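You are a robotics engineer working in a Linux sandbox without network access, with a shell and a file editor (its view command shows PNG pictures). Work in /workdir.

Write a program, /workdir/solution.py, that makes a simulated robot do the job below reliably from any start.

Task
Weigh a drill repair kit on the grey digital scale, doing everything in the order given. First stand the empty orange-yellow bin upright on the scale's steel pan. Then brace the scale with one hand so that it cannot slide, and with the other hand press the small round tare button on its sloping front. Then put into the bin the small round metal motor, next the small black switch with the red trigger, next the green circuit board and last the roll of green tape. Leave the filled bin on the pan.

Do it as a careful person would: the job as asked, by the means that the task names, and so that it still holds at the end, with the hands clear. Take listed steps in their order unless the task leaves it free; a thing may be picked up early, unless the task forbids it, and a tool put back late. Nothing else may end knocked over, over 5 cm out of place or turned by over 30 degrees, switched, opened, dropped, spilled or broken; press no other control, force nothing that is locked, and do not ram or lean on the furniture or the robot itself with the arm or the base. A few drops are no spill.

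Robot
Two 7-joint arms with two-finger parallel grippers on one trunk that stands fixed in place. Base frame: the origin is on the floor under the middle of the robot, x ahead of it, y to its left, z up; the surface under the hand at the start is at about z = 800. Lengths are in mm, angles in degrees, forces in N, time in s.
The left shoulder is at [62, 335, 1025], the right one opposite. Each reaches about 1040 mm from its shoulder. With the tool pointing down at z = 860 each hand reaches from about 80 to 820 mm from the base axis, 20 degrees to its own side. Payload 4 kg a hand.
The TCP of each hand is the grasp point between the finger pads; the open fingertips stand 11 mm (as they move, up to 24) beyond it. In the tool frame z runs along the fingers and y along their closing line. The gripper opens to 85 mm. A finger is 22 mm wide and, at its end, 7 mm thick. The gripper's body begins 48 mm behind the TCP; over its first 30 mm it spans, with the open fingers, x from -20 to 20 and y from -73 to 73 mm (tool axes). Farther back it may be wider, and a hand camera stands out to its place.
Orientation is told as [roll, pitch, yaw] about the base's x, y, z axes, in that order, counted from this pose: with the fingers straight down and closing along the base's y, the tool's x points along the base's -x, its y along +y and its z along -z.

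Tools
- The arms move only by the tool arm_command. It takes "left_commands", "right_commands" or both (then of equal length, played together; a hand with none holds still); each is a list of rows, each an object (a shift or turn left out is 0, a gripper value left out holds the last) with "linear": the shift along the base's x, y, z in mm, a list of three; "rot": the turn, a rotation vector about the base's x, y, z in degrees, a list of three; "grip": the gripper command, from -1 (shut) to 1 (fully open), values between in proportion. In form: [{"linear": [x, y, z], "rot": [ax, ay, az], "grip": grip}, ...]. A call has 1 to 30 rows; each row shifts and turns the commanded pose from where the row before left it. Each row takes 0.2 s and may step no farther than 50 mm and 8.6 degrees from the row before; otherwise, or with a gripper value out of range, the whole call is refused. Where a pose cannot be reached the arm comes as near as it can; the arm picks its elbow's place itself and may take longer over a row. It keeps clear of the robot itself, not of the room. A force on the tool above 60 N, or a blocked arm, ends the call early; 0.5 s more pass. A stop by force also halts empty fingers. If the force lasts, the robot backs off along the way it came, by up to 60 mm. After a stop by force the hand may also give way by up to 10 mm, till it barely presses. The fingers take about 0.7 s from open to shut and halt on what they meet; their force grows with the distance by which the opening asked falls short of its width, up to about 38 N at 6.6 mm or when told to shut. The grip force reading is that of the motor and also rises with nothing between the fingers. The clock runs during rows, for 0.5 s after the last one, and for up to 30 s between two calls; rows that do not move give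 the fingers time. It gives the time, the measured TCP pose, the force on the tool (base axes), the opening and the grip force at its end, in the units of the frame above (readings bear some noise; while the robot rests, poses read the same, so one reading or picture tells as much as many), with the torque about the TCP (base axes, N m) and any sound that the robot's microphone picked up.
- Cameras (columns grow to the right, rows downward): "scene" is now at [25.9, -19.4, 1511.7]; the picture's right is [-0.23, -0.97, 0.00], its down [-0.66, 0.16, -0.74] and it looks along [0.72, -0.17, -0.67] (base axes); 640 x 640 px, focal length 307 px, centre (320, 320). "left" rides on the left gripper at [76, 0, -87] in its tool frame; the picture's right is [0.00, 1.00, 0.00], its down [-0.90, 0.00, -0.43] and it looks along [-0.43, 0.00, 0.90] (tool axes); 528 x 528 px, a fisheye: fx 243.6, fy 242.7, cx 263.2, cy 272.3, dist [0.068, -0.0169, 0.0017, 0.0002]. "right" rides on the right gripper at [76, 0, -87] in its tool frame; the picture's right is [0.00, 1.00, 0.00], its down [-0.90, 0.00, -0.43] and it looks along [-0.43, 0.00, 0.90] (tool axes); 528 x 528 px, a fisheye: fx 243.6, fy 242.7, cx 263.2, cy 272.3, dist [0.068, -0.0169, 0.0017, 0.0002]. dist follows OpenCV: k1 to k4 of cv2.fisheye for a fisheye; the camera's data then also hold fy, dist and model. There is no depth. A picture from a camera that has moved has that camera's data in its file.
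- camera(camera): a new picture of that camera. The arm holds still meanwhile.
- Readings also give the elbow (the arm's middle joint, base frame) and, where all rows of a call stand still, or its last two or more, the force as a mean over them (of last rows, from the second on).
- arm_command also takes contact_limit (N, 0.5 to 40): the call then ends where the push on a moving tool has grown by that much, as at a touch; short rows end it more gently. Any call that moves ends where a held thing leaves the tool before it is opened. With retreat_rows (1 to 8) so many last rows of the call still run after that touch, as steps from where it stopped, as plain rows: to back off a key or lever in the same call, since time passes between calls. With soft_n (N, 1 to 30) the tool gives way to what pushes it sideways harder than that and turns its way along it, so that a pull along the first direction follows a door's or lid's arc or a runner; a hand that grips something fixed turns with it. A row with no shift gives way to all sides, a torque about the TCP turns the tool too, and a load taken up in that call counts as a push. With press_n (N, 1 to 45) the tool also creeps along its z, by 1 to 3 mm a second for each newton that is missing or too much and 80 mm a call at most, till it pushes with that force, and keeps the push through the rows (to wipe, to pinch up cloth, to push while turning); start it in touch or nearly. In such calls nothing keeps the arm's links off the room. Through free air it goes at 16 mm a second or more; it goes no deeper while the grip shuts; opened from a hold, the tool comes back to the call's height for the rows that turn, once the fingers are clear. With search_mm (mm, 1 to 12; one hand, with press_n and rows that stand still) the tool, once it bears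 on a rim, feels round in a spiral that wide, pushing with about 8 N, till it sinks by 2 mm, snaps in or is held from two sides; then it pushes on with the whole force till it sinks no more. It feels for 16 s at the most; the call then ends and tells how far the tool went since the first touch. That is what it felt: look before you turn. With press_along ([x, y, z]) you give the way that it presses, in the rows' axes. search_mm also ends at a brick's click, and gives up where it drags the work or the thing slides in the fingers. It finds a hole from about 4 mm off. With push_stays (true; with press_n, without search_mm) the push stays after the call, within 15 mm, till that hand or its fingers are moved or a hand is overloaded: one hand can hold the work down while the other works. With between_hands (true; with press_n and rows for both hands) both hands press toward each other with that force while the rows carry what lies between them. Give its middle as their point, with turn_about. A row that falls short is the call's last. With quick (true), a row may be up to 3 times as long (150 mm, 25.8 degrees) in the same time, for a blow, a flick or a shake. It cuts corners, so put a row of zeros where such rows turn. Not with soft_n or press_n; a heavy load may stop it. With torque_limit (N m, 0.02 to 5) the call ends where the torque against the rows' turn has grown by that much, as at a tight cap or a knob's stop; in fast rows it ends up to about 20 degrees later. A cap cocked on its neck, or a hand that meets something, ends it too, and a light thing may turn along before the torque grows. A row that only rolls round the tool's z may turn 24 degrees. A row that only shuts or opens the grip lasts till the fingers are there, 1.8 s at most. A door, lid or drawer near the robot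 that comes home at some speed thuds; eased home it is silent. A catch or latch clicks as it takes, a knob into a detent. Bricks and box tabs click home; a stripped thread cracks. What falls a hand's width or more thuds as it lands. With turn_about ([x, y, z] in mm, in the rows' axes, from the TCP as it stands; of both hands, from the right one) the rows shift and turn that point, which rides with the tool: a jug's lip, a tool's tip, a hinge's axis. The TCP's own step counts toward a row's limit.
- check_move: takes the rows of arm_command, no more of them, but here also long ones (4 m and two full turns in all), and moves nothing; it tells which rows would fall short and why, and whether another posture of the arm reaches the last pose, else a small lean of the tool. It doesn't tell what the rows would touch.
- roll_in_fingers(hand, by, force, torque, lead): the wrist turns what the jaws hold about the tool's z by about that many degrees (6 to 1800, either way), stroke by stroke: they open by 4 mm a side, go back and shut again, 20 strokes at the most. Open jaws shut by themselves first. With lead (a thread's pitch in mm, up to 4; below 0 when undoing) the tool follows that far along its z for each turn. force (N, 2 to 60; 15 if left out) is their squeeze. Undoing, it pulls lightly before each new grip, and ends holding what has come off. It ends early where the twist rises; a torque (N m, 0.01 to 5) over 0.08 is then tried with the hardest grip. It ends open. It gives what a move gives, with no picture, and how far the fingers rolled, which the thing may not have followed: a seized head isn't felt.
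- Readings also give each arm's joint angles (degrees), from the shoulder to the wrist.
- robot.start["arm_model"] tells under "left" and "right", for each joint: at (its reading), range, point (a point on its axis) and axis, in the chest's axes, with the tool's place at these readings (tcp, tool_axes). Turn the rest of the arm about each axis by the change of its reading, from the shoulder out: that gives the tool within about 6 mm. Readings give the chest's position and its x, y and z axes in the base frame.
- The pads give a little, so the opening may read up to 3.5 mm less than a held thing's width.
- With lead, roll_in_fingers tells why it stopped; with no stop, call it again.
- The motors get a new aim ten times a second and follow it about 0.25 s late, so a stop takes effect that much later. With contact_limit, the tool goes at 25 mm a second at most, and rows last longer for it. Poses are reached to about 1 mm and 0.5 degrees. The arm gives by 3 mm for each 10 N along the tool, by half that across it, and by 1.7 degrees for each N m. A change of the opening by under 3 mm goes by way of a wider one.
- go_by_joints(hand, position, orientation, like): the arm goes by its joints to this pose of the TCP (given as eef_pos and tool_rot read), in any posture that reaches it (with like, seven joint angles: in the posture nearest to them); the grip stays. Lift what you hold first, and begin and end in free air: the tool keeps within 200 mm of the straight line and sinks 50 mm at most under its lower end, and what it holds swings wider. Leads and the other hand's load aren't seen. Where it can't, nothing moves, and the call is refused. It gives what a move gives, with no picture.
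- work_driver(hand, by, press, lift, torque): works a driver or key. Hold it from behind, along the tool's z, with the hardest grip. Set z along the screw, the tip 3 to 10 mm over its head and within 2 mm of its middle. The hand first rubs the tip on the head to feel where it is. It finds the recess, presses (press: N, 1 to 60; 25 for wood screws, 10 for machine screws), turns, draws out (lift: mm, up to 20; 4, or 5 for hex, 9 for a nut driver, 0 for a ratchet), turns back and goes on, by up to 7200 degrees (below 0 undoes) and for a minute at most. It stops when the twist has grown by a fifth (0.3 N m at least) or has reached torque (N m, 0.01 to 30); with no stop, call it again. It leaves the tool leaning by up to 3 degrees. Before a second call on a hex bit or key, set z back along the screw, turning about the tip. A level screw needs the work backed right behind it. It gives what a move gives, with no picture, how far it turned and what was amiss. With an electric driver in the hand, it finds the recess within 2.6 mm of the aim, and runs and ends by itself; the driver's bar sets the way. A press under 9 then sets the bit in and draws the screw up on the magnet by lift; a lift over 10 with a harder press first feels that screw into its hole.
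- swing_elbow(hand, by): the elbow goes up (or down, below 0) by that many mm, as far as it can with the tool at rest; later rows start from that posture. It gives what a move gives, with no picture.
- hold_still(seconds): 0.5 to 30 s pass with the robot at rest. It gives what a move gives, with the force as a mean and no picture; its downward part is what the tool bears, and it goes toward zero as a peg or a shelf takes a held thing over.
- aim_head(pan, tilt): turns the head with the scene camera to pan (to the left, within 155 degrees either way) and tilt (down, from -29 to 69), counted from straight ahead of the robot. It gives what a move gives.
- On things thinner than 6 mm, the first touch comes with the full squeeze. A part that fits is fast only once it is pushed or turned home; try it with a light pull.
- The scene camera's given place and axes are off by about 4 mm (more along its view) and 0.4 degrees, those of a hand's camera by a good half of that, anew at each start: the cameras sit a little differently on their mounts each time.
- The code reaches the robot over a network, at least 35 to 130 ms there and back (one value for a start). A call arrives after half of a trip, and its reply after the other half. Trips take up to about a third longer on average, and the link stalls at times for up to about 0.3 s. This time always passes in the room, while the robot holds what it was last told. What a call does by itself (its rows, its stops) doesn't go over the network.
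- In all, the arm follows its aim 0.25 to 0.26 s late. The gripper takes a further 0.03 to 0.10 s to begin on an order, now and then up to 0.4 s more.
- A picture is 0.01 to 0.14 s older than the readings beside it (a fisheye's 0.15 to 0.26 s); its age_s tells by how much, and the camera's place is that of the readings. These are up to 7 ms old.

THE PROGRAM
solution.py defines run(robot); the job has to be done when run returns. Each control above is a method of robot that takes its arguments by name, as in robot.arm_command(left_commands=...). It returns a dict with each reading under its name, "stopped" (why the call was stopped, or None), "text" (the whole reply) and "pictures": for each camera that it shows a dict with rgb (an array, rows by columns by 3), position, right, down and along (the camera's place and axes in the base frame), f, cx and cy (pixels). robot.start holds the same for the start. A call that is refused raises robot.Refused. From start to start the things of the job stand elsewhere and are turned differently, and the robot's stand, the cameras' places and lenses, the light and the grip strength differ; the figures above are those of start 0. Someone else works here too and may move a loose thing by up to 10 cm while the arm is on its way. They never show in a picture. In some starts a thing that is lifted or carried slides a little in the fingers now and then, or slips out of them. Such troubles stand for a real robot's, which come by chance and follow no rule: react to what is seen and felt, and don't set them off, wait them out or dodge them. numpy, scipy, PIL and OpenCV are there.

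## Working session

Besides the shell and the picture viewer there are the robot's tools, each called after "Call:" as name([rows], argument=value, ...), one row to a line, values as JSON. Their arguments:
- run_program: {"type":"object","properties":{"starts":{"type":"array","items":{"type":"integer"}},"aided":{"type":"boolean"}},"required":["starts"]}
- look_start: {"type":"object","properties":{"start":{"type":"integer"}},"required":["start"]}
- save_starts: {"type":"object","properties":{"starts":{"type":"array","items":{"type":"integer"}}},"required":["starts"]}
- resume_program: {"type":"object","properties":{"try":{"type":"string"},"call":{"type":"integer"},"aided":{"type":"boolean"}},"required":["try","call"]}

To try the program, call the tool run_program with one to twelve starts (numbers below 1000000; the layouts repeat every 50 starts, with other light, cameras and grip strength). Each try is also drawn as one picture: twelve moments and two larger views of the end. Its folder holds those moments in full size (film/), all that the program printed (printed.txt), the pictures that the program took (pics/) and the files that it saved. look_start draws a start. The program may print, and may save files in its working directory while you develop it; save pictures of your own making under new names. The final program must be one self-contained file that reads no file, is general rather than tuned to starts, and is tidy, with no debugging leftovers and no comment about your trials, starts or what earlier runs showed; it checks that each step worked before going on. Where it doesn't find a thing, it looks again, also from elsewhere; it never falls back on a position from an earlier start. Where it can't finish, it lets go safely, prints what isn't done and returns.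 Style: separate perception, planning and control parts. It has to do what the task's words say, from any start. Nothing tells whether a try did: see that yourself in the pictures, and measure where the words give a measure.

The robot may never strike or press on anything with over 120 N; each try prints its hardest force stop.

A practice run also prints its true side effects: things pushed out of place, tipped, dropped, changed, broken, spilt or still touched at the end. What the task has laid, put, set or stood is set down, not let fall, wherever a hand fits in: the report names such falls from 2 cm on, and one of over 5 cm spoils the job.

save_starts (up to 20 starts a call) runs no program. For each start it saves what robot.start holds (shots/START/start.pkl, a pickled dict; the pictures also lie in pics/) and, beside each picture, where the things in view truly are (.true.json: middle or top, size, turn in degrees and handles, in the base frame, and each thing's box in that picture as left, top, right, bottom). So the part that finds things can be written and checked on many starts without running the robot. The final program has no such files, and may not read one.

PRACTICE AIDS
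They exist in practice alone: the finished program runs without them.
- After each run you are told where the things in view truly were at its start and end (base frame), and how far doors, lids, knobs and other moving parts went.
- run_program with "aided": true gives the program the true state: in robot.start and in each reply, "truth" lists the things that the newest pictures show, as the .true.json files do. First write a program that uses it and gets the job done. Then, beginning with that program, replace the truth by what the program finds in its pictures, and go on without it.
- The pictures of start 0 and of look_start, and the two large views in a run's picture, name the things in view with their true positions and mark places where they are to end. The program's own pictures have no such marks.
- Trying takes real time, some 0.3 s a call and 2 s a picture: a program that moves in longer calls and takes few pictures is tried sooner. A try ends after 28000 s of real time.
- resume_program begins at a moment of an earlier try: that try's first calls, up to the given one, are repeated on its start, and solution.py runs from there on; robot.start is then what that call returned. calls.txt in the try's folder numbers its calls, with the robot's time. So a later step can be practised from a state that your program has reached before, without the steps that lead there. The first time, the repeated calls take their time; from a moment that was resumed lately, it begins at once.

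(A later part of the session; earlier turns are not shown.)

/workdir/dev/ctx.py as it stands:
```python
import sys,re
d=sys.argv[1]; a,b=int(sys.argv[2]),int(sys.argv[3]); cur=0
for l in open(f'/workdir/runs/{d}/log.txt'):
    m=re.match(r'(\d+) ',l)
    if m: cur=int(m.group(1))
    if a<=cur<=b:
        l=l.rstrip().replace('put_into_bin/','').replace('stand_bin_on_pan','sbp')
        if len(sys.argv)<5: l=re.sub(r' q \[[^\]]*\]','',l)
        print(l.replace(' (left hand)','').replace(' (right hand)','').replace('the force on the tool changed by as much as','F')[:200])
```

Call:
run_program(starts=[66,78,83,99,53,60,71,92], aided=true)

```text
start 66: the program ran to its end; ended at 114 s after 50 calls; force stops 0; side effects: none; picture: runs/015_start66/film.png
truly, at the start (base frame, mm): parts bin middle [642.0, -265.0, 825.0], turned 167.0 degrees; counting scale pan top [795.0, 53.0, 905.0], turned -95.0 degrees; counting scale middle [775.0, 55.0, 1010.0], turned -95.0 degrees; counting scale tare button middle [627.0, 8.0, 864.0], slid to -0.0 (shut 0.0, open 2.0); drill motor middle [411.0, 209.0, 828.0], turned -47.0 degrees; trigger switch middle [535.0, 214.0, 809.0], turned 39.0 degrees; controller board middle [358.0, -267.0, 809.0], turned -49.0 degrees; insulating tape middle [520.0, 75.0, 809.0], turned -39.0 degrees; motor pinion middle [411.0, 209.0, 872.0], slid to 0.0 (shut 0.0, open 6.0); switch trigger middle [559.0, 237.0, 809.0], slid to -0.0 (shut 0.0, open 7.0)
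truly, at the end (base frame, mm): parts bin middle [786.0, 62.0, 930.0], turned 95.0 degrees; counting scale pan top [795.0, 53.0, 905.0], turned -95.0 degrees; counting scale middle [775.0, 55.0, 1010.0], turned -95.0 degrees; counting scale tare button middle [627.0, 8.0, 864.0], slid to -0.0 (shut 0.0, open 2.0); drill motor middle [411.0, 209.0, 828.0], turned -47.0 degrees; trigger switch middle [535.0, 214.0, 809.0], turned 39.0 degrees; controller board middle [358.0, -267.0, 809.0], turned -49.0 degrees; insulating tape middle [520.0, 75.0, 809.0], turned -39.0 degrees; motor pinion middle [411.0, 209.0, 872.0], slid to 0.0 (shut 0.0, open 6.0)
truly, parts that move: counting scale tare button slides from 0 (shut) to 2 (open) mm: -0 at the start, -0 to -0 on the way, -0 at the end; motor pinion slides from 0 (shut) to 6 (open) mm: 0 at the start, 0 to 0 on the way, 0 at the end; switch trigger slides from 0 (shut) to 7 (open) mm: -0 at the start, -0 to -0 on the way, -0 at the end; crib counter first drawer slides from 0 (shut) to 320 (open) mm: 0 at the start, 0 to 0 on the way, 0 at the end; second left small parts cabinet drawer slides from 0 (shut) to 125 (open) mm: 0 at the start, 0 to 0 on the way, 0 at the end; third left small parts cabinet drawer slides from 0 (shut) to 125 (open) mm: 0 at the start, 0 to 0 on the way, 0 at the end; top left small parts cabinet drawer slides from 0 (shut) to 125 (open) mm: 0 at the start, 0 to 0 on the way, 0 at the end; bottom left small parts cabinet drawer slides from 0 (shut) to 125 (open) mm: 0 at the start, 0 to 0 on the way, 0 at the end
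15 the bin is not where it was seen
  drop bin 0.6 hand [ -45 -160  179] -> [-119 -113  130] t 0 y 134
34 the bin has slipped out of the fingers
Stopped because test ends. Not done: tare the scale; put the motor into the bin; put the switch into the bin; put the board into the bin; put the tape into the bin; leave the filled bin wholly on the pan.

start 78: the program ran to its end; ended at 209 s after 102 calls; force stops 0; side effects: none; picture: runs/015_start78/film.png
truly, at the start (base frame, mm): parts bin middle [680.0, -389.0, 825.0], turned -13.0 degrees; counting scale pan top [816.0, -57.0, 905.0], turned -92.0 degrees; counting scale middle [796.0, -56.0, 1010.0], turned -92.0 degrees; counting scale tare button middle [651.0, -112.0, 864.0], slid to -0.0 (shut 0.0, open 2.0); drill motor middle [400.0, 333.0, 828.0], turned -70.0 degrees; trigger switch middle [398.0, -178.0, 809.0], turned -6.0 degrees; controller board middle [499.0, -447.0, 809.0], turned 24.0 degrees; insulating tape middle [447.0, -96.0, 809.0], turned 69.0 degrees; switch trigger middle [431.0, -178.0, 809.0], slid to -0.0 (shut 0.0, open 7.0); motor pinion middle [400.0, 333.0, 872.0], slid to 0.0 (shut 0.0, open 6.0)
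truly, at the end (base frame, mm): parts bin middle [791.0, -64.0, 930.0], turned 88.0 degrees; counting scale pan top [816.0, -57.0, 905.0], turned -92.0 degrees; counting scale middle [796.0, -56.0, 1010.0], turned -92.0 degrees; counting scale tare button middle [651.0, -112.0, 864.0], slid to -0.0 (shut 0.0, open 2.0); drill motor middle [400.0, 333.0, 828.0], turned -70.0 degrees; trigger switch middle [398.0, -178.0, 809.0], turned -6.0 degrees; controller board middle [494.0, -453.0, 809.0], turned 25.0 degrees; insulating tape middle [447.0, -96.0, 809.0], turned 69.0 degrees; motor pinion middle [400.0, 333.0, 872.0], slid to 0.0 (shut 0.0, open 6.0); switch trigger middle [431.0, -178.0, 809.0], slid to -0.0 (shut 0.0, open 7.0)
truly, parts that move: counting scale tare button slides from 0 (shut) to 2 (open) mm: -0 at the start, -0 to -0 on the way, -0 at the end; switch trigger slides from 0 (shut) to 7 (open) mm: -0 at the start, -0 to -0 on the way, -0 at the end; motor pinion slides from 0 (shut) to 6 (open) mm: 0 at the start, 0 to 0 on the way, 0 at the end; crib counter first drawer slides from 0 (shut) to 320 (open) mm: 0 at the start, 0 to 0 on the way, 0 at the end; third left small parts cabinet drawer slides from 0 (shut) to 125 (open) mm: 0 at the start, 0 to 0 on the way, 0 at the end; second left small parts cabinet drawer slides from 0 (shut) to 125 (open) mm: 0 at the start, 0 to 0 on the way, 0 at the end; bottom left small parts cabinet drawer slides from 0 (shut) to 125 (open) mm: 0 at the start, 0 to 0 on the way, 0 at the end; top left small parts cabinet drawer slides from 0 (shut) to 125 (open) mm: 0 at the start, 0 to 0 on the way, 0 at the end
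  drop bin 0.6 hand [-237 -302  179] -> [-127 -330   25] t 0 y -7
22 the bin has slipped out of the fingers
  drop bin 0.6 hand [-144 -207  183] -> [-170 -230   76] t 34 y 56
39 the bin has slipped out of the fingers
49 the fingers have missed the bin
61 the fingers have missed the bin
73 the fingers have missed the bin
83 the fingers have missed the bin
Stopped because test ends. Not done: tare the scale; put the motor into the bin; put the switch into the bin; put the board into the bin; put the tape into the bin; leave the filled bin wholly on the pan.

start 83: the program ran to its end; ended at 158 s after 63 calls; force stops 0; side effects: none; picture: runs/015_start83/film.png
truly, at the start (base frame, mm): parts bin middle [528.0, -314.0, 825.0], turned -107.0 degrees; counting scale pan top [934.0, 29.0, 905.0], turned -85.0 degrees; counting scale middle [914.0, 28.0, 1010.0], turned -85.0 degrees; counting scale tare button middle [776.0, -43.0, 864.0], slid to -0.0 (shut 0.0, open 2.0); drill motor middle [687.0, 299.0, 828.0], turned -141.0 degrees; trigger switch middle [459.0, 13.0, 809.0], turned -102.0 degrees; controller board middle [648.0, -148.0, 809.0], turned -169.0 degrees; insulating tape middle [631.0, 77.0, 809.0], turned 91.0 degrees; switch trigger middle [455.0, -20.0, 809.0], slid to -0.0 (shut 0.0, open 7.0); motor pinion middle [687.0, 299.0, 872.0], slid to 0.0 (shut 0.0, open 6.0)
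truly, at the end (base frame, mm): parts bin middle [916.0, 51.0, 930.0], turned -95.0 degrees; counting scale pan top [934.0, 29.0, 905.0], turned -85.0 degrees; counting scale middle [914.0, 28.0, 1010.0], turned -85.0 degrees; counting scale tare button middle [776.0, -43.0, 864.0], slid to -0.0 (shut 0.0, open 2.0); drill motor middle [687.0, 299.0, 828.0], turned -141.0 degrees; trigger switch middle [459.0, 13.0, 809.0], turned -102.0 degrees; controller board middle [481.0, -150.0, 809.0], turned -166.0 degrees; insulating tape middle [631.0, 77.0, 809.0], turned 91.0 degrees
truly, parts that move: counting scale tare button slides from 0 (shut) to 2 (open) mm: -0 at the start, -0 to -0 on the way, -0 at the end; switch trigger slides from 0 (shut) to 7 (open) mm: -0 at the start, -0 to -0 on the way, -0 at the end; motor pinion slides from 0 (shut) to 6 (open) mm: 0 at the start, 0 to 0 on the way, 0 at the end; crib counter first drawer slides from 0 (shut) to 320 (open) mm: 0 at the start, 0 to 0 on the way, 0 at the end
  drop bin 0.63 hand [-104    1  180] -> [-296 -120   25] t 0 y -74
22 the bin has slipped out of the fingers
  drop bin 0.63 hand [-122   32  223] -> [-319  -75   25] t 0 y -90
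42 the bin has slipped out of the fingers
Stopped because test ends. Not done: tare the scale; put the motor into the bin; put the switch into the bin; put the board into the bin; put the tape into the bin; leave the filled bin wholly on the pan.

start 99: the program ran to its end; ended at 172 s after 83 calls; force stops 0; side effects: none; picture: runs/015_start99/film.png
truly, at the start (base frame, mm): parts bin middle [431.0, -257.0, 825.0], turned -88.0 degrees; counting scale pan top [656.0, 150.0, 905.0], turned -90.0 degrees; counting scale middle [636.0, 150.0, 1010.0], turned -90.0 degrees; counting scale tare button middle [492.0, 90.0, 864.0], slid to -0.0 (shut 0.0, open 2.0); drill motor middle [278.0, 395.0, 828.0], turned 27.0 degrees; trigger switch middle [371.0, 290.0, 809.0], turned -153.0 degrees; controller board middle [411.0, -75.0, 809.0], turned -47.0 degrees; insulating tape middle [311.0, 84.0, 809.0], turned 160.0 degrees; motor pinion middle [278.0, 395.0, 872.0], slid to 0.0 (shut 0.0, open 6.0); switch trigger middle [343.0, 272.0, 809.0], slid to -0.0 (shut 0.0, open 7.0); crib counter first drawer middle [388.0, 0.0, 696.0], slid to 0.0 (shut 0.0, open 320.0)
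truly, at the end (base frame, mm): parts bin middle [669.0, 161.0, 930.0], turned 74.0 degrees; counting scale pan top [656.0, 150.0, 905.0], turned -90.0 degrees; counting scale middle [636.0, 150.0, 1010.0], turned -90.0 degrees; counting scale tare button middle [492.0, 90.0, 864.0], slid to -0.0 (shut 0.0, open 2.0); drill motor middle [278.0, 395.0, 828.0], turned 27.0 degrees; trigger switch middle [371.0, 290.0, 809.0], turned -153.0 degrees; controller board middle [416.0, -84.0, 809.0], turned -46.0 degrees; insulating tape middle [253.0, 122.0, 810.0], turned -172.0 degrees; motor pinion middle [278.0, 395.0, 872.0], slid to 0.0 (shut 0.0, open 6.0); switch trigger middle [343.0, 272.0, 809.0], slid to -0.0 (shut 0.0, open 7.0)
truly, parts that move: counting scale tare button slides from 0 (shut) to 2 (open) mm: -0 at the start, -0 to 0.7 on the way, -0 at the end; motor pinion slides from 0 (shut) to 6 (open) mm: 0 at the start, 0 to 0 on the way, 0 at the end; switch trigger slides from 0 (shut) to 7 (open) mm: -0 at the start, -0 to -0 on the way, -0 at the end; crib counter first drawer slides from 0 (shut) to 320 (open) mm: 0 at the start, 0 to 0 on the way, 0 at the end; second left small parts cabinet drawer slides from 0 (shut) to 125 (open) mm: 0 at the start, 0 to 0 on the way, 0 at the end; third left small parts cabinet drawer slides from 0 (shut) to 125 (open) mm: 0 at the start, 0 to 0 on the way, 0 at the end; top left small parts cabinet drawer slides from 0 (shut) to 125 (open) mm: 0 at the start, 0 to 0 on the way, 0 at the end; bottom left small parts cabinet drawer slides from 0 (shut) to 125 (open) mm: 0 at the start, 0 to 0 on the way, 0 at the end
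  drop bin 0.53 hand [-168  -58  180] -> [-261 -153   59] t 21 y 1
23 the bin has slipped out of the fingers
37 the fingers have missed the bin
48 the fingers have missed the bin
  drop bin 0.6 hand [-178  -38  223] -> [-317 -122   25] t 0 y 6
65 the bin has slipped out of the fingers
Stopped because test ends. Not done: tare the scale; put the motor into the bin; put the switch into the bin; put the board into the bin; put the tape into the bin; leave the filled bin wholly on the pan.

start 53: the program ran to its end; ended at 224 s after 106 calls; force stops 0; side effects: none; picture: runs/015_start53/film.png
truly, at the start (base frame, mm): parts bin middle [368.0, -318.0, 825.0], turned 51.0 degrees; counting scale pan top [616.0, 262.0, 905.0], turned -86.0 degrees; counting scale middle [596.0, 261.0, 1010.0], turned -86.0 degrees; counting scale tare button middle [457.0, 191.0, 864.0], slid to -0.0 (shut 0.0, open 2.0); drill motor middle [310.0, 302.0, 828.0], turned 45.0 degrees; trigger switch middle [308.0, 235.0, 809.0], turned -35.0 degrees; controller board middle [342.0, 33.0, 809.0], turned -158.0 degrees; insulating tape middle [298.0, 143.0, 809.0], turned -163.0 degrees; motor pinion middle [310.0, 302.0, 872.0], slid to 0.0 (shut 0.0, open 6.0); switch trigger middle [337.0, 218.0, 809.0], slid to -0.0 (shut 0.0, open 7.0); crib counter first drawer middle [388.0, -100.0, 696.0], slid to 0.0 (shut 0.0, open 320.0)
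truly, at the end (base frame, mm): parts bin middle [403.0, 142.0, 866.0], turned -174.0 degrees; counting scale pan top [616.0, 262.0, 905.0], turned -86.0 degrees; counting scale middle [596.0, 261.0, 1010.0], turned -86.0 degrees; drill motor middle [310.0, 302.0, 828.0], turned 45.0 degrees; trigger switch middle [304.0, 239.0, 809.0], turned -38.0 degrees; controller board middle [327.0, 33.0, 809.0], turned -164.0 degrees; insulating tape middle [284.0, 141.0, 809.0], turned -159.0 degrees; motor pinion middle [310.0, 302.0, 872.0], slid to 0.0 (shut 0.0, open 6.0); switch trigger middle [332.0, 221.0, 809.0], slid to -0.0 (shut 0.0, open 7.0)
truly, parts that move: counting scale tare button slides from 0 (shut) to 2 (open) mm: -0 at the start, -0 to -0 on the way, -0 at the end; motor pinion slides from 0 (shut) to 6 (open) mm: 0 at the start, 0 to 0 on the way, 0 at the end; switch trigger slides from 0 (shut) to 7 (open) mm: -0 at the start, -0 to -0 on the way, -0 at the end; crib counter first drawer slides from 0 (shut) to 320 (open) mm: 0 at the start, 0 to 0 on the way, 0 at the end
  drop bin 0.48 hand [-220 -271  112] -> [-175 -379   25] t 0 y 121
25 the bin has slipped out of the fingers
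  drop bin 0.59 hand [-150  -59  178] -> [-206 -107   76] t 34 y -180
46 the bin has slipped out of the fingers
56 the fingers have missed the bin
61 the bin is no longer where it was
74 the fingers have missed the bin
85 the fingers have missed the bin
99 the fingers have missed the bin
104 the bin is no longer where it was
Stopped because the bin is no longer where it was. Not done: stand the bin on the pan; tare the scale; put the motor into the bin; put the switch into the bin; put the board into the bin; put the tape into the bin; leave the filled bin wholly on the pan.

start 60: the program ran to its end; ended at 127 s after 61 calls; force stops 0; side effects: none; picture: runs/015_start60/film.png
truly, at the start (base frame, mm): parts bin middle [421.0, -169.0, 825.0], turned 149.0 degrees; counting scale pan top [801.0, -112.0, 905.0], turned -100.0 degrees; counting scale middle [781.0, -108.0, 1010.0], turned -100.0 degrees; counting scale tare button middle [629.0, -141.0, 864.0], slid to -0.0 (shut 0.0, open 2.0); drill motor middle [423.0, 235.0, 828.0], turned 138.0 degrees; trigger switch middle [535.0, 28.0, 809.0], turned 106.0 degrees; controller board middle [352.0, 97.0, 809.0], turned -76.0 degrees; insulating tape middle [447.0, 112.0, 809.0], turned -44.0 degrees; motor pinion middle [423.0, 235.0, 872.0], slid to 0.0 (shut 0.0, open 6.0); switch trigger middle [523.0, 59.0, 809.0], slid to -0.0 (shut 0.0, open 7.0)
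truly, at the end (base frame, mm): parts bin middle [776.0, -121.0, 930.0], turned 79.0 degrees; counting scale pan top [801.0, -112.0, 905.0], turned -100.0 degrees; counting scale middle [781.0, -108.0, 1010.0], turned -100.0 degrees; counting scale tare button middle [629.0, -141.0, 864.0], slid to -0.0 (shut 0.0, open 2.0); drill motor middle [423.0, 235.0, 828.0], turned 138.0 degrees; trigger switch middle [535.0, 28.0, 809.0], turned 106.0 degrees; controller board middle [352.0, 97.0, 809.0], turned -76.0 degrees; insulating tape middle [447.0, 112.0, 809.0], turned -44.0 degrees; motor pinion middle [423.0, 235.0, 872.0], slid to 0.0 (shut 0.0, open 6.0)
truly, parts that move: counting scale tare button slides from 0 (shut) to 2 (open) mm: -0 at the start, -0 to -0 on the way, -0 at the end; motor pinion slides from 0 (shut) to 6 (open) mm: 0 at the start, 0 to 0 on the way, 0 at the end; switch trigger slides from 0 (shut) to 7 (open) mm: -0 at the start, -0 to -0 on the way, -0 at the end; crib counter first drawer slides from 0 (shut) to 320 (open) mm: 0 at the start, 0 to 0 on the way, 0 at the end; second left small parts cabinet drawer slides from 0 (shut) to 125 (open) mm: 0 at the start, 0 to 0 on the way, 0 at the end; top left small parts cabinet drawer slides from 0 (shut) to 125 (open) mm: 0 at the start, 0 to 0 on the way, 0 at the end; third left small parts cabinet drawer slides from 0 (shut) to 125 (open) mm: 0 at the start, 0 to 0 on the way, 0 at the end; bottom left small parts cabinet drawer slides from 0 (shut) to 125 (open) mm: 0 at the start, 0 to 0 on the way, 0 at the end
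  drop bin 0.55 hand [ -92 -130  179] -> [-331 -118   25] t 0 y 155
22 the bin has slipped out of the fingers
  drop bin 0.55 hand [ -85 -130  181] -> [-296  -89   25] t 0 y 87
41 the bin has slipped out of the fingers
Stopped because test ends. Not done: tare the scale; put the motor into the bin; put the switch into the bin; put the board into the bin; put the tape into the bin; leave the filled bin wholly on the pan.

start 71: the program ran to its end; ended at 117 s after 58 calls; force stops 0; side effects: none; picture: runs/015_start71/film.png
truly, at the start (base frame, mm): parts bin middle [652.0, -304.0, 825.0], turned 174.0 degrees; counting scale pan top [866.0, 252.0, 905.0], turned -104.0 degrees; counting scale middle [847.0, 256.0, 1010.0], turned -104.0 degrees; counting scale tare button middle [693.0, 232.0, 864.0], slid to -0.0 (shut 0.0, open 2.0); drill motor middle [530.0, 326.0, 828.0], turned 119.0 degrees; trigger switch middle [383.0, 221.0, 809.0], turned 173.0 degrees; controller board middle [536.0, 87.0, 809.0], turned 46.0 degrees; insulating tape middle [361.0, 91.0, 810.0], turned 116.0 degrees; motor pinion middle [530.0, 326.0, 872.0], slid to 0.0 (shut 0.0, open 6.0); switch trigger middle [350.0, 222.0, 809.0], slid to -0.0 (shut 0.0, open 7.0)
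truly, at the end (base frame, mm): parts bin middle [846.0, 257.0, 930.0], turned -104.0 degrees; counting scale pan top [866.0, 252.0, 905.0], turned -104.0 degrees; counting scale middle [847.0, 256.0, 1010.0], turned -104.0 degrees; counting scale tare button middle [693.0, 232.0, 864.0], slid to -0.0 (shut 0.0, open 2.0); drill motor middle [530.0, 326.0, 828.0], turned 119.0 degrees; trigger switch middle [383.0, 221.0, 809.0], turned 173.0 degrees; controller board middle [536.0, 87.0, 809.0], turned 46.0 degrees; insulating tape middle [361.0, 91.0, 810.0], turned 116.0 degrees; motor pinion middle [530.0, 326.0, 872.0], slid to 0.0 (shut 0.0, open 6.0); switch trigger middle [350.0, 222.0, 809.0], slid to -0.0 (shut 0.0, open 7.0)
truly, parts that move: counting scale tare button slides from 0 (shut) to 2 (open) mm: -0 at the start, -0 to -0 on the way, -0 at the end; motor pinion slides from 0 (shut) to 6 (open) mm: 0 at the start, 0 to 0 on the way, 0 at the end; switch trigger slides from 0 (shut) to 7 (open) mm: -0 at the start, -0 to -0 on the way, -0 at the end; crib counter first drawer slides from 0 (shut) to 320 (open) mm: 0 at the start, 0 to 0 on the way, 0 at the end; third left small parts cabinet drawer slides from 0 (shut) to 125 (open) mm: 0 at the start, 0 to 0 on the way, 0 at the end; second left small parts cabinet drawer slides from 0 (shut) to 125 (open) mm: 0 at the start, 0 to 0 on the way, 0 at the end; bottom left small parts cabinet drawer slides from 0 (shut) to 125 (open) mm: 0 at the start, 0 to 0 on the way, 0 at the end; top left small parts cabinet drawer slides from 0 (shut) to 125 (open) mm: 0 at the start, 0 to 0 on the way, 0 at the end
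  drop bin 0.49 hand [-178 -438   95] -> [ -77 -536   25] t 0 y -165
23 the bin has slipped out of the fingers
  drop bin 0.6 hand [-118 -220  180] -> [-168 -272   25] t 0 y -100
40 the bin has slipped out of the fingers
Stopped because test ends. Not done: tare the scale; put the motor into the bin; put the switch into the bin; put the board into the bin; put the tape into the bin; leave the filled bin wholly on the pan.

start 92: the program ran to its end; ended at 139 s after 68 calls; force stops 0; side effects: issue bin was dropped, not set down; picture: runs/015_start92/film.png
truly, at the start (base frame, mm): parts bin middle [489.0, -295.0, 825.0], turned -63.0 degrees; counting scale pan top [738.0, 94.0, 905.0], turned -87.0 degrees; counting scale middle [718.0, 93.0, 1010.0], turned -87.0 degrees; counting scale tare button middle [578.0, 25.0, 864.0], slid to -0.0 (shut 0.0, open 2.0); drill motor middle [443.0, 152.0, 828.0], turned -19.0 degrees; trigger switch middle [471.0, 285.0, 809.0], turned -98.0 degrees; controller board middle [370.0, -80.0, 809.0], turned -167.0 degrees; insulating tape middle [437.0, 44.0, 809.0], turned 1.0 degrees; motor pinion middle [443.0, 152.0, 872.0], slid to 0.0 (shut 0.0, open 6.0); crib counter first drawer middle [388.0, -150.0, 696.0], slid to 0.0 (shut 0.0, open 320.0); switch trigger middle [469.0, 252.0, 809.0], slid to -0.0 (shut 0.0, open 7.0)
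truly, at the end (base frame, mm): parts bin middle [740.0, 105.0, 930.0], turned 73.0 degrees; counting scale pan top [738.0, 94.0, 905.0], turned -87.0 degrees; counting scale middle [718.0, 93.0, 1010.0], turned -87.0 degrees; counting scale tare button middle [578.0, 25.0, 864.0], slid to -0.0 (shut 0.0, open 2.0); drill motor middle [443.0, 152.0, 828.0], turned -19.0 degrees; trigger switch middle [471.0, 285.0, 809.0], turned -98.0 degrees; controller board middle [359.0, -81.0, 809.0], turned -178.0 degrees; insulating tape middle [437.0, 44.0, 809.0], turned 1.0 degrees; motor pinion middle [443.0, 152.0, 872.0], slid to 0.0 (shut 0.0, open 6.0); switch trigger middle [469.0, 252.0, 809.0], slid to -0.0 (shut 0.0, open 7.0)
truly, parts that move: counting scale tare button slides from 0 (shut) to 2 (open) mm: -0 at the start, -0 to -0 on the way, -0 at the end; motor pinion slides from 0 (shut) to 6 (open) mm: 0 at the start, 0 to 0 on the way, 0 at the end; crib counter first drawer slides from 0 (shut) to 320 (open) mm: 0 at the start, 0 to 0 on the way, 0 at the end; switch trigger slides from 0 (shut) to 7 (open) mm: -0 at the start, -0 to -0 on the way, -0 at the end; second left small parts cabinet drawer slides from 0 (shut) to 125 (open) mm: 0 at the start, 0 to 0 on the way, 0 at the end; third left small parts cabinet drawer slides from 0 (shut) to 125 (open) mm: 0 at the start, 0 to 0 on the way, 0 at the end; top left small parts cabinet drawer slides from 0 (shut) to 125 (open) mm: 0 at the start, 0 to 0 on the way, 0 at the end; bottom left small parts cabinet drawer slides from 0 (shut) to 125 (open) mm: 0 at the start, 0 to 0 on the way, 0 at the end
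15 the bin is not where it was seen
  drop bin 0.47 hand [-136 -250  180] -> [-246 -218   25] t 0 y -48
31 the bin has slipped out of the fingers
  drop bin 0.7 hand [-129 -116  225] -> [-80 -82 130] t 0 y 27
51 the bin has slipped out of the fingers
Stopped because test ends. Not done: tare the scale; put the motor into the bin; put the switch into the bin; put the board into the bin; put the tape into the bin; leave the filled bin wholly on the pan.
```

```bash
cd /workdir; f(){ python3 dev/ctx.py $1 $2 $3 | sed 's/_dropping_go\///' | grep -E "note|feel|pick/set_op|SETB|bin:|lift" | cut -c1-150; echo; }; f 015_start78 39 102; f 015_start99 23 62; f 015_start53 46 106
```

```text
SETBACK the bin has slipped out of the fingers
      note bin 0 [ 650. -273.  800.] 50 s0.59 err [11.5  6. ] -4 t34
      note bin 0 [ 633. -263.  800.] 59 s0.41 err [-5.5 16.2] 5 t34
46 sbp/pick/feel_toward R t 91.6 [577.9, -347.7, 884.2] [0, 20, 149] F [0.1, 0.0, 0.3] op 62.9
47 sbp/pick/feel_toward R t 94.2 [578.0, -349.2, 850.1] [0, 20, 149] F [-0.2, -0.4, 0.0] op 62.9
48 sbp/pick/set_opening R t 95.6 [579.1, -350.0, 852.9] [-1, 20, 149] F [-0.5, -0.9, 2.9] op 12.6
49 sbp/pick/set_opening R t 97.0 [578.4, -348.9, 850.5] [0, 20, 149] F [0.3, -0.6, 0.1] op 63.4
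SETBACK the fingers have missed the bin
51 sbp/locate/views PIC right  bin:[629, -276, 876] y60.0 t34
      note bin 0 [ 653. -310.  800.] 30 s0.46 err [ 24.  -34.4] -30 t34
      note bin 0 [ 641. -278.  800.] 52 s0.42 err [11.5 -2.1] -8 t34
58 sbp/pick/feel_toward R t 117.8 [561.7, -343.3, 883.0] [0, 20, 142] F [-0.5, -0.2, -0.3] op 63.4
59 sbp/pick/feel_toward R t 120.3 [560.4, -342.9, 849.9] [0, 20, 142] F [-0.1, -0.4, 0.1] op 63.4
60 sbp/pick/set_opening R t 121.8 [561.8, -343.0, 851.7] [-1, 21, 142] F [-1.0, -0.7, 2.1] op 13.7
61 sbp/pick/set_opening R t 123.2 [561.2, -343.1, 850.2] [0, 20, 142] F [0.3, 0.5, 0.1] op 62.9
SETBACK the fingers have missed the bin
63 sbp/locate/views PIC right  bin:[633, -286, 874] y54.0 t32
      note bin 0 [ 687. -304.  800.] 25 s0.47 err [ 54.  -17.6] -29 t32
      note bin 0 [ 642. -283.  800.] 49 s0.47 err [8.6 2.8] -5 t32
70 sbp/pick/feel_toward R t 144.4 [587.3, -367.8, 880.5] [0, 27, 140] F [0.0, 0.5, 1.1] op 62.9
71 sbp/pick/feel_toward R t 146.8 [588.6, -370.0, 848.6] [0, 27, 140] F [0.2, -0.2, 0.4] op 62.9
72 sbp/pick/set_opening R t 148.2 [586.6, -373.4, 850.6] [-1, 27, 139] F [-5.5, -4.8, 4.8] op 12.9
73 sbp/pick/set_opening R t 150.6 [586.6, -373.9, 852.2] [-2, 27, 139] F [0.0, -0.3, -0.3] op 62.7
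SETBACK the fingers have missed the bin
75 sbp/locate/views PIC right  bin:[637, -292, 865] y51.0 t25
      note bin 0 [ 648. -292.  800.] 46 s0.46 err [11.4  0.3] -5 t25
      note bin 0 [ 638. -288.  800.] 50 s0.46 err [1.2 3.7] -1 t25
80 sbp/pick/feel_toward R t 166.4 [574.2, -360.7, 879.6] [0, 20, 140] F [-0.2, -0.1, -1.1] op 62.7
81 sbp/pick/feel_toward R t 168.8 [575.2, -360.0, 848.1] [0, 20, 140] F [0.1, 0.0, 0.1] op 62.7
82 sbp/pick/set_opening R t 170.2 [574.1, -362.6, 848.6] [-1, 20, 139] F [-3.7, -2.1, 2.1] op 12.7
83 sbp/pick/set_opening R t 172.6 [573.3, -364.0, 850.7] [-3, 20, 139] F [-0.5, -0.3, 0.4] op 63.7
SETBACK the fingers have missed the bin
85 sbp/locate/views PIC right  bin:[587, -337, 825] y48.0 t0 board:[494, -453, 809] y25.0 t0
      note bin 0 [ 589. -335.  800.] 48 s0.73 err [1.9 2.2] -0 t0
      note bin 0 [ 588. -336.  800.] 48 s0.77 err [0.8 1.1] -0 t0
      note bin 0 [ 588. -336.  800.] 48 s0.77 err [0.8 1.1] 0 t0
92 sbp/pick/feel_toward R t 186.4 [508.3, -395.4, 848.8] [1, 20, 138] F [-0.5, 1.2, -0.2] op 27.7
93 sbp/pick/set_opening R t 187.6 [508.0, -395.1, 849.1] [0, 20, 138] F [-0.2, 1.4, 0.9] op 2.8
94 sbp/lift/shift R t 188.8 [507.4, -396.1, 884.0] [1, 20, 138] F [0.0, -0.1, -1.1] op 2.8
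96 sbp/check_scale PIC scene  bin:[791, -64, 1020] y88.0 t0
97 sbp/_setdown/set_down/spy/feel_toward R t 199.7 [767.5, -162.2, 954.1] [0, 20, 178] F [0.0, 0.5, -0.4] op 2.8 stopped in row 28: F was asked; the
      note bin 0 [791. -65. 905.] 88 s0.00 err [-0.4 -1.4] 0 t0
101 sbp/view_bin PIC right  bin:[791, -64, 930] y88.0 t0
      note bin 0 [791. -61. 905.] 88 s0.58 err [-0.4  3.2] -0 t0

SETBACK the bin has slipped out of the fingers
      note bin 0 [410.   4. 800.] 1 s0.52 err [ 4.4 -5.5] 1 t21
      note bin 0 [405.  21. 800.] 6 s0.40 err [-1.3 11.5] 6 t21
33 sbp/pick/feel_toward L t 76.3 [397.9, 88.7, 877.3] [0, 0, -175] F [-0.4, -0.5, 1.1] op 62.7
34 sbp/pick/feel_toward L t 78.7 [398.1, 88.8, 855.6] [0, 0, -175] F [-0.8, 1.1, 1.6] op 62.7 stopped in row 9: F was asked; the c
36 sbp/pick/set_opening L t 80.8 [398.1, 84.5, 865.1] [0, 0, -176] F [-0.6, -5.4, 0.3] op 5.7
37 sbp/pick/set_opening L t 82.6 [397.9, 84.8, 865.2] [0, 0, -176] F [-0.2, 0.7, 0.1] op 63.0
SETBACK the fingers have missed the bin
39 sbp/locate/views PIC left  bin:[403, 13, 859] y-1.0 t21 tape:[283, 102, 809] y173.0 t0
      note bin 0 [403.  11. 800.] -2 s0.56 err [ 0.  -1.5] -1 t21
      note bin 0 [403.  25. 800.] 6 s0.44 err [ 0.  12.1] 7 t21
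44 sbp/pick/feel_toward L t 99.2 [410.8, -42.5, 876.2] [0, 0, -175] F [0.1, 0.0, -0.6] op 63.0
45 sbp/pick/feel_toward L t 101.2 [410.3, -42.9, 858.3] [0, 0, -175] F [-0.9, 0.9, 2.6] op 63.0 stopped in row 8: F was asked; the c
47 sbp/pick/set_opening L t 103.3 [407.3, -50.8, 870.8] [1, 0, -176] F [-2.3, -11.5, 0.7] op 6.7
48 sbp/pick/set_opening L t 105.0 [407.4, -50.8, 870.7] [0, 0, -176] F [0.2, 0.0, 0.5] op 62.7
SETBACK the fingers have missed the bin
50 sbp/locate/views PIC left  bin:[340, 20, 835] y-2.0 t8 tape:[253, 122, 810] y-172.0 t0
      note bin 0 [333.  23. 800.] -2 s0.62 err [-6.7  3.4] -0 t8
      note bin 0 [330.  18. 800.] -2 s0.51 err [-10.1  -2.3] 0 t8
55 sbp/pick/feel_toward L t 119.2 [332.3, 86.3, 875.5] [0, 0, 179] F [0.2, 0.6, -0.3] op 62.7
56 sbp/pick/feel_toward L t 121.6 [332.7, 86.3, 843.9] [0, 0, 179] F [0.4, 0.1, -0.8] op 62.7
57 sbp/pick/set_opening L t 123.0 [333.4, 85.0, 847.6] [1, 1, 178] F [-0.8, 1.2, 6.4] op 4.4
58 sbp/lift/shift L t 124.1 [332.4, 86.0, 879.7] [0, 0, 178] F [0.2, -0.1, -1.2] op 2.9

SETBACK the bin has slipped out of the fingers
      note bin 0 [434. 116. 800.] -87 s0.48 err [ 13.2 -28.7] 89 t34
      note bin 0 [434. 130. 800.] -6 s0.43 err [ 12.6 -14.5] 170 t34
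53 sbp/pick/feel_toward L t 119.6 [335.5, 140.6, 876.1] [0, 0, 84] F [-0.1, 0.5, 0.6] op 62.7
54 sbp/pick/feel_toward L t 122.0 [334.5, 141.9, 844.7] [0, 0, 84] F [0.0, 0.0, -0.8] op 62.7
55 sbp/pick/set_opening L t 123.4 [335.8, 140.5, 848.0] [-1, 0, 84] F [-2.1, 0.1, 6.0] op 15.7
56 sbp/pick/set_opening L t 125.6 [335.1, 140.6, 849.4] [-2, 0, 84] F [-0.8, -0.1, 0.3] op 62.8
SETBACK the fingers have missed the bin
58 sbp/locate/views PIC left  bin:[406, 141, 867] y-175.0 t27 switch:[305, 239, 809] y-39.0 t0 tape:[288, 142, 809] y-160.0 t0
      note bin 0 [577. 175. 800.] -86 s0.53 err [171.   34.2] 89 t27
SETBACK the bin is no longer where it was
      note bin 0 [412. 142. 800.] -174 s0.49 err [6.4 1.1] 1 t27
      note bin 0 [440. 124. 800.] 175 s0.43 err [ 33.6 -17. ] -10 t27
70 sbp/pick/feel_toward L t 154.6 [341.9, 132.8, 875.5] [0, 0, -95] F [0.0, 0.7, 1.5] op 62.8
71 sbp/pick/feel_toward L t 156.4 [341.6, 133.4, 863.8] [0, 0, -95] F [-0.2, -0.6, 1.2] op 63.1 stopped in row 6: F was asked; the c
73 sbp/pick/set_opening L t 158.6 [342.0, 133.9, 874.2] [0, 0, -95] F [0.6, 0.5, 0.3] op 0.2
74 sbp/pick/set_opening L t 159.9 [342.0, 133.8, 874.2] [0, 0, -95] F [-0.4, 0.7, 0.3] op 63.4
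SETBACK the fingers have missed the bin
      note bin 0 [404. 146. 800.] -175 s0.49 err [-1.8  4.8] -0 t27
      note bin 0 [409. 156. 800.] -171 s0.37 err [ 2.7 15. ] 4 t27
82 sbp/pick/feel_toward L t 179.7 [310.8, 141.9, 880.1] [0, 0, 99] F [-0.1, 0.4, -0.2] op 63.4
83 sbp/pick/feel_toward L t 182.3 [310.5, 141.0, 846.7] [0, 0, 99] F [0.3, -1.1, 0.3] op 63.4
84 sbp/pick/set_opening L t 183.6 [310.2, 140.5, 848.3] [-1, 0, 98] F [-2.5, -0.8, 2.8] op 12.6
85 sbp/pick/set_opening L t 185.0 [310.5, 141.4, 846.6] [0, 0, 99] F [-0.1, -1.0, 0.0] op 63.4
SETBACK the fingers have missed the bin
87 sbp/locate/views PIC left  bin:[403, 142, 866] y-174.0 t26 switch:[304, 239, 809] y-38.0 t0 tape:[284, 141, 809] y-159.0 t0
      note bin 0 [409. 142. 800.] -174 s0.49 err [6.  0.1] 0 t26
      note bin 0 [440. 126. 800.] 176 s0.45 err [ 36.6 -15.7] -10 t26
95 sbp/pick/feel_toward L t 208.2 [339.1, 117.1, 878.9] [0, 0, 86] F [-0.2, 0.2, 0.2] op 63.4
96 sbp/pick/feel_toward L t 210.1 [339.9, 117.6, 864.1] [0, 0, 86] F [0.3, 0.5, 0.6] op 63.4 stopped in row 7: F was asked; the c
98 sbp/pick/set_opening L t 212.3 [339.6, 116.6, 874.5] [0, 0, 87] F [0.1, 0.4, -0.2] op 0.0
99 sbp/pick/set_opening L t 213.6 [339.5, 116.6, 874.5] [0, 0, 87] F [-0.5, 0.1, 0.1] op 63.5
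SETBACK the fingers have missed the bin
      note bin 0 [525. 193. 800.] 96 s0.58 err [121.9  51.4] -90 t26
SETBACK the bin is no longer where it was
```

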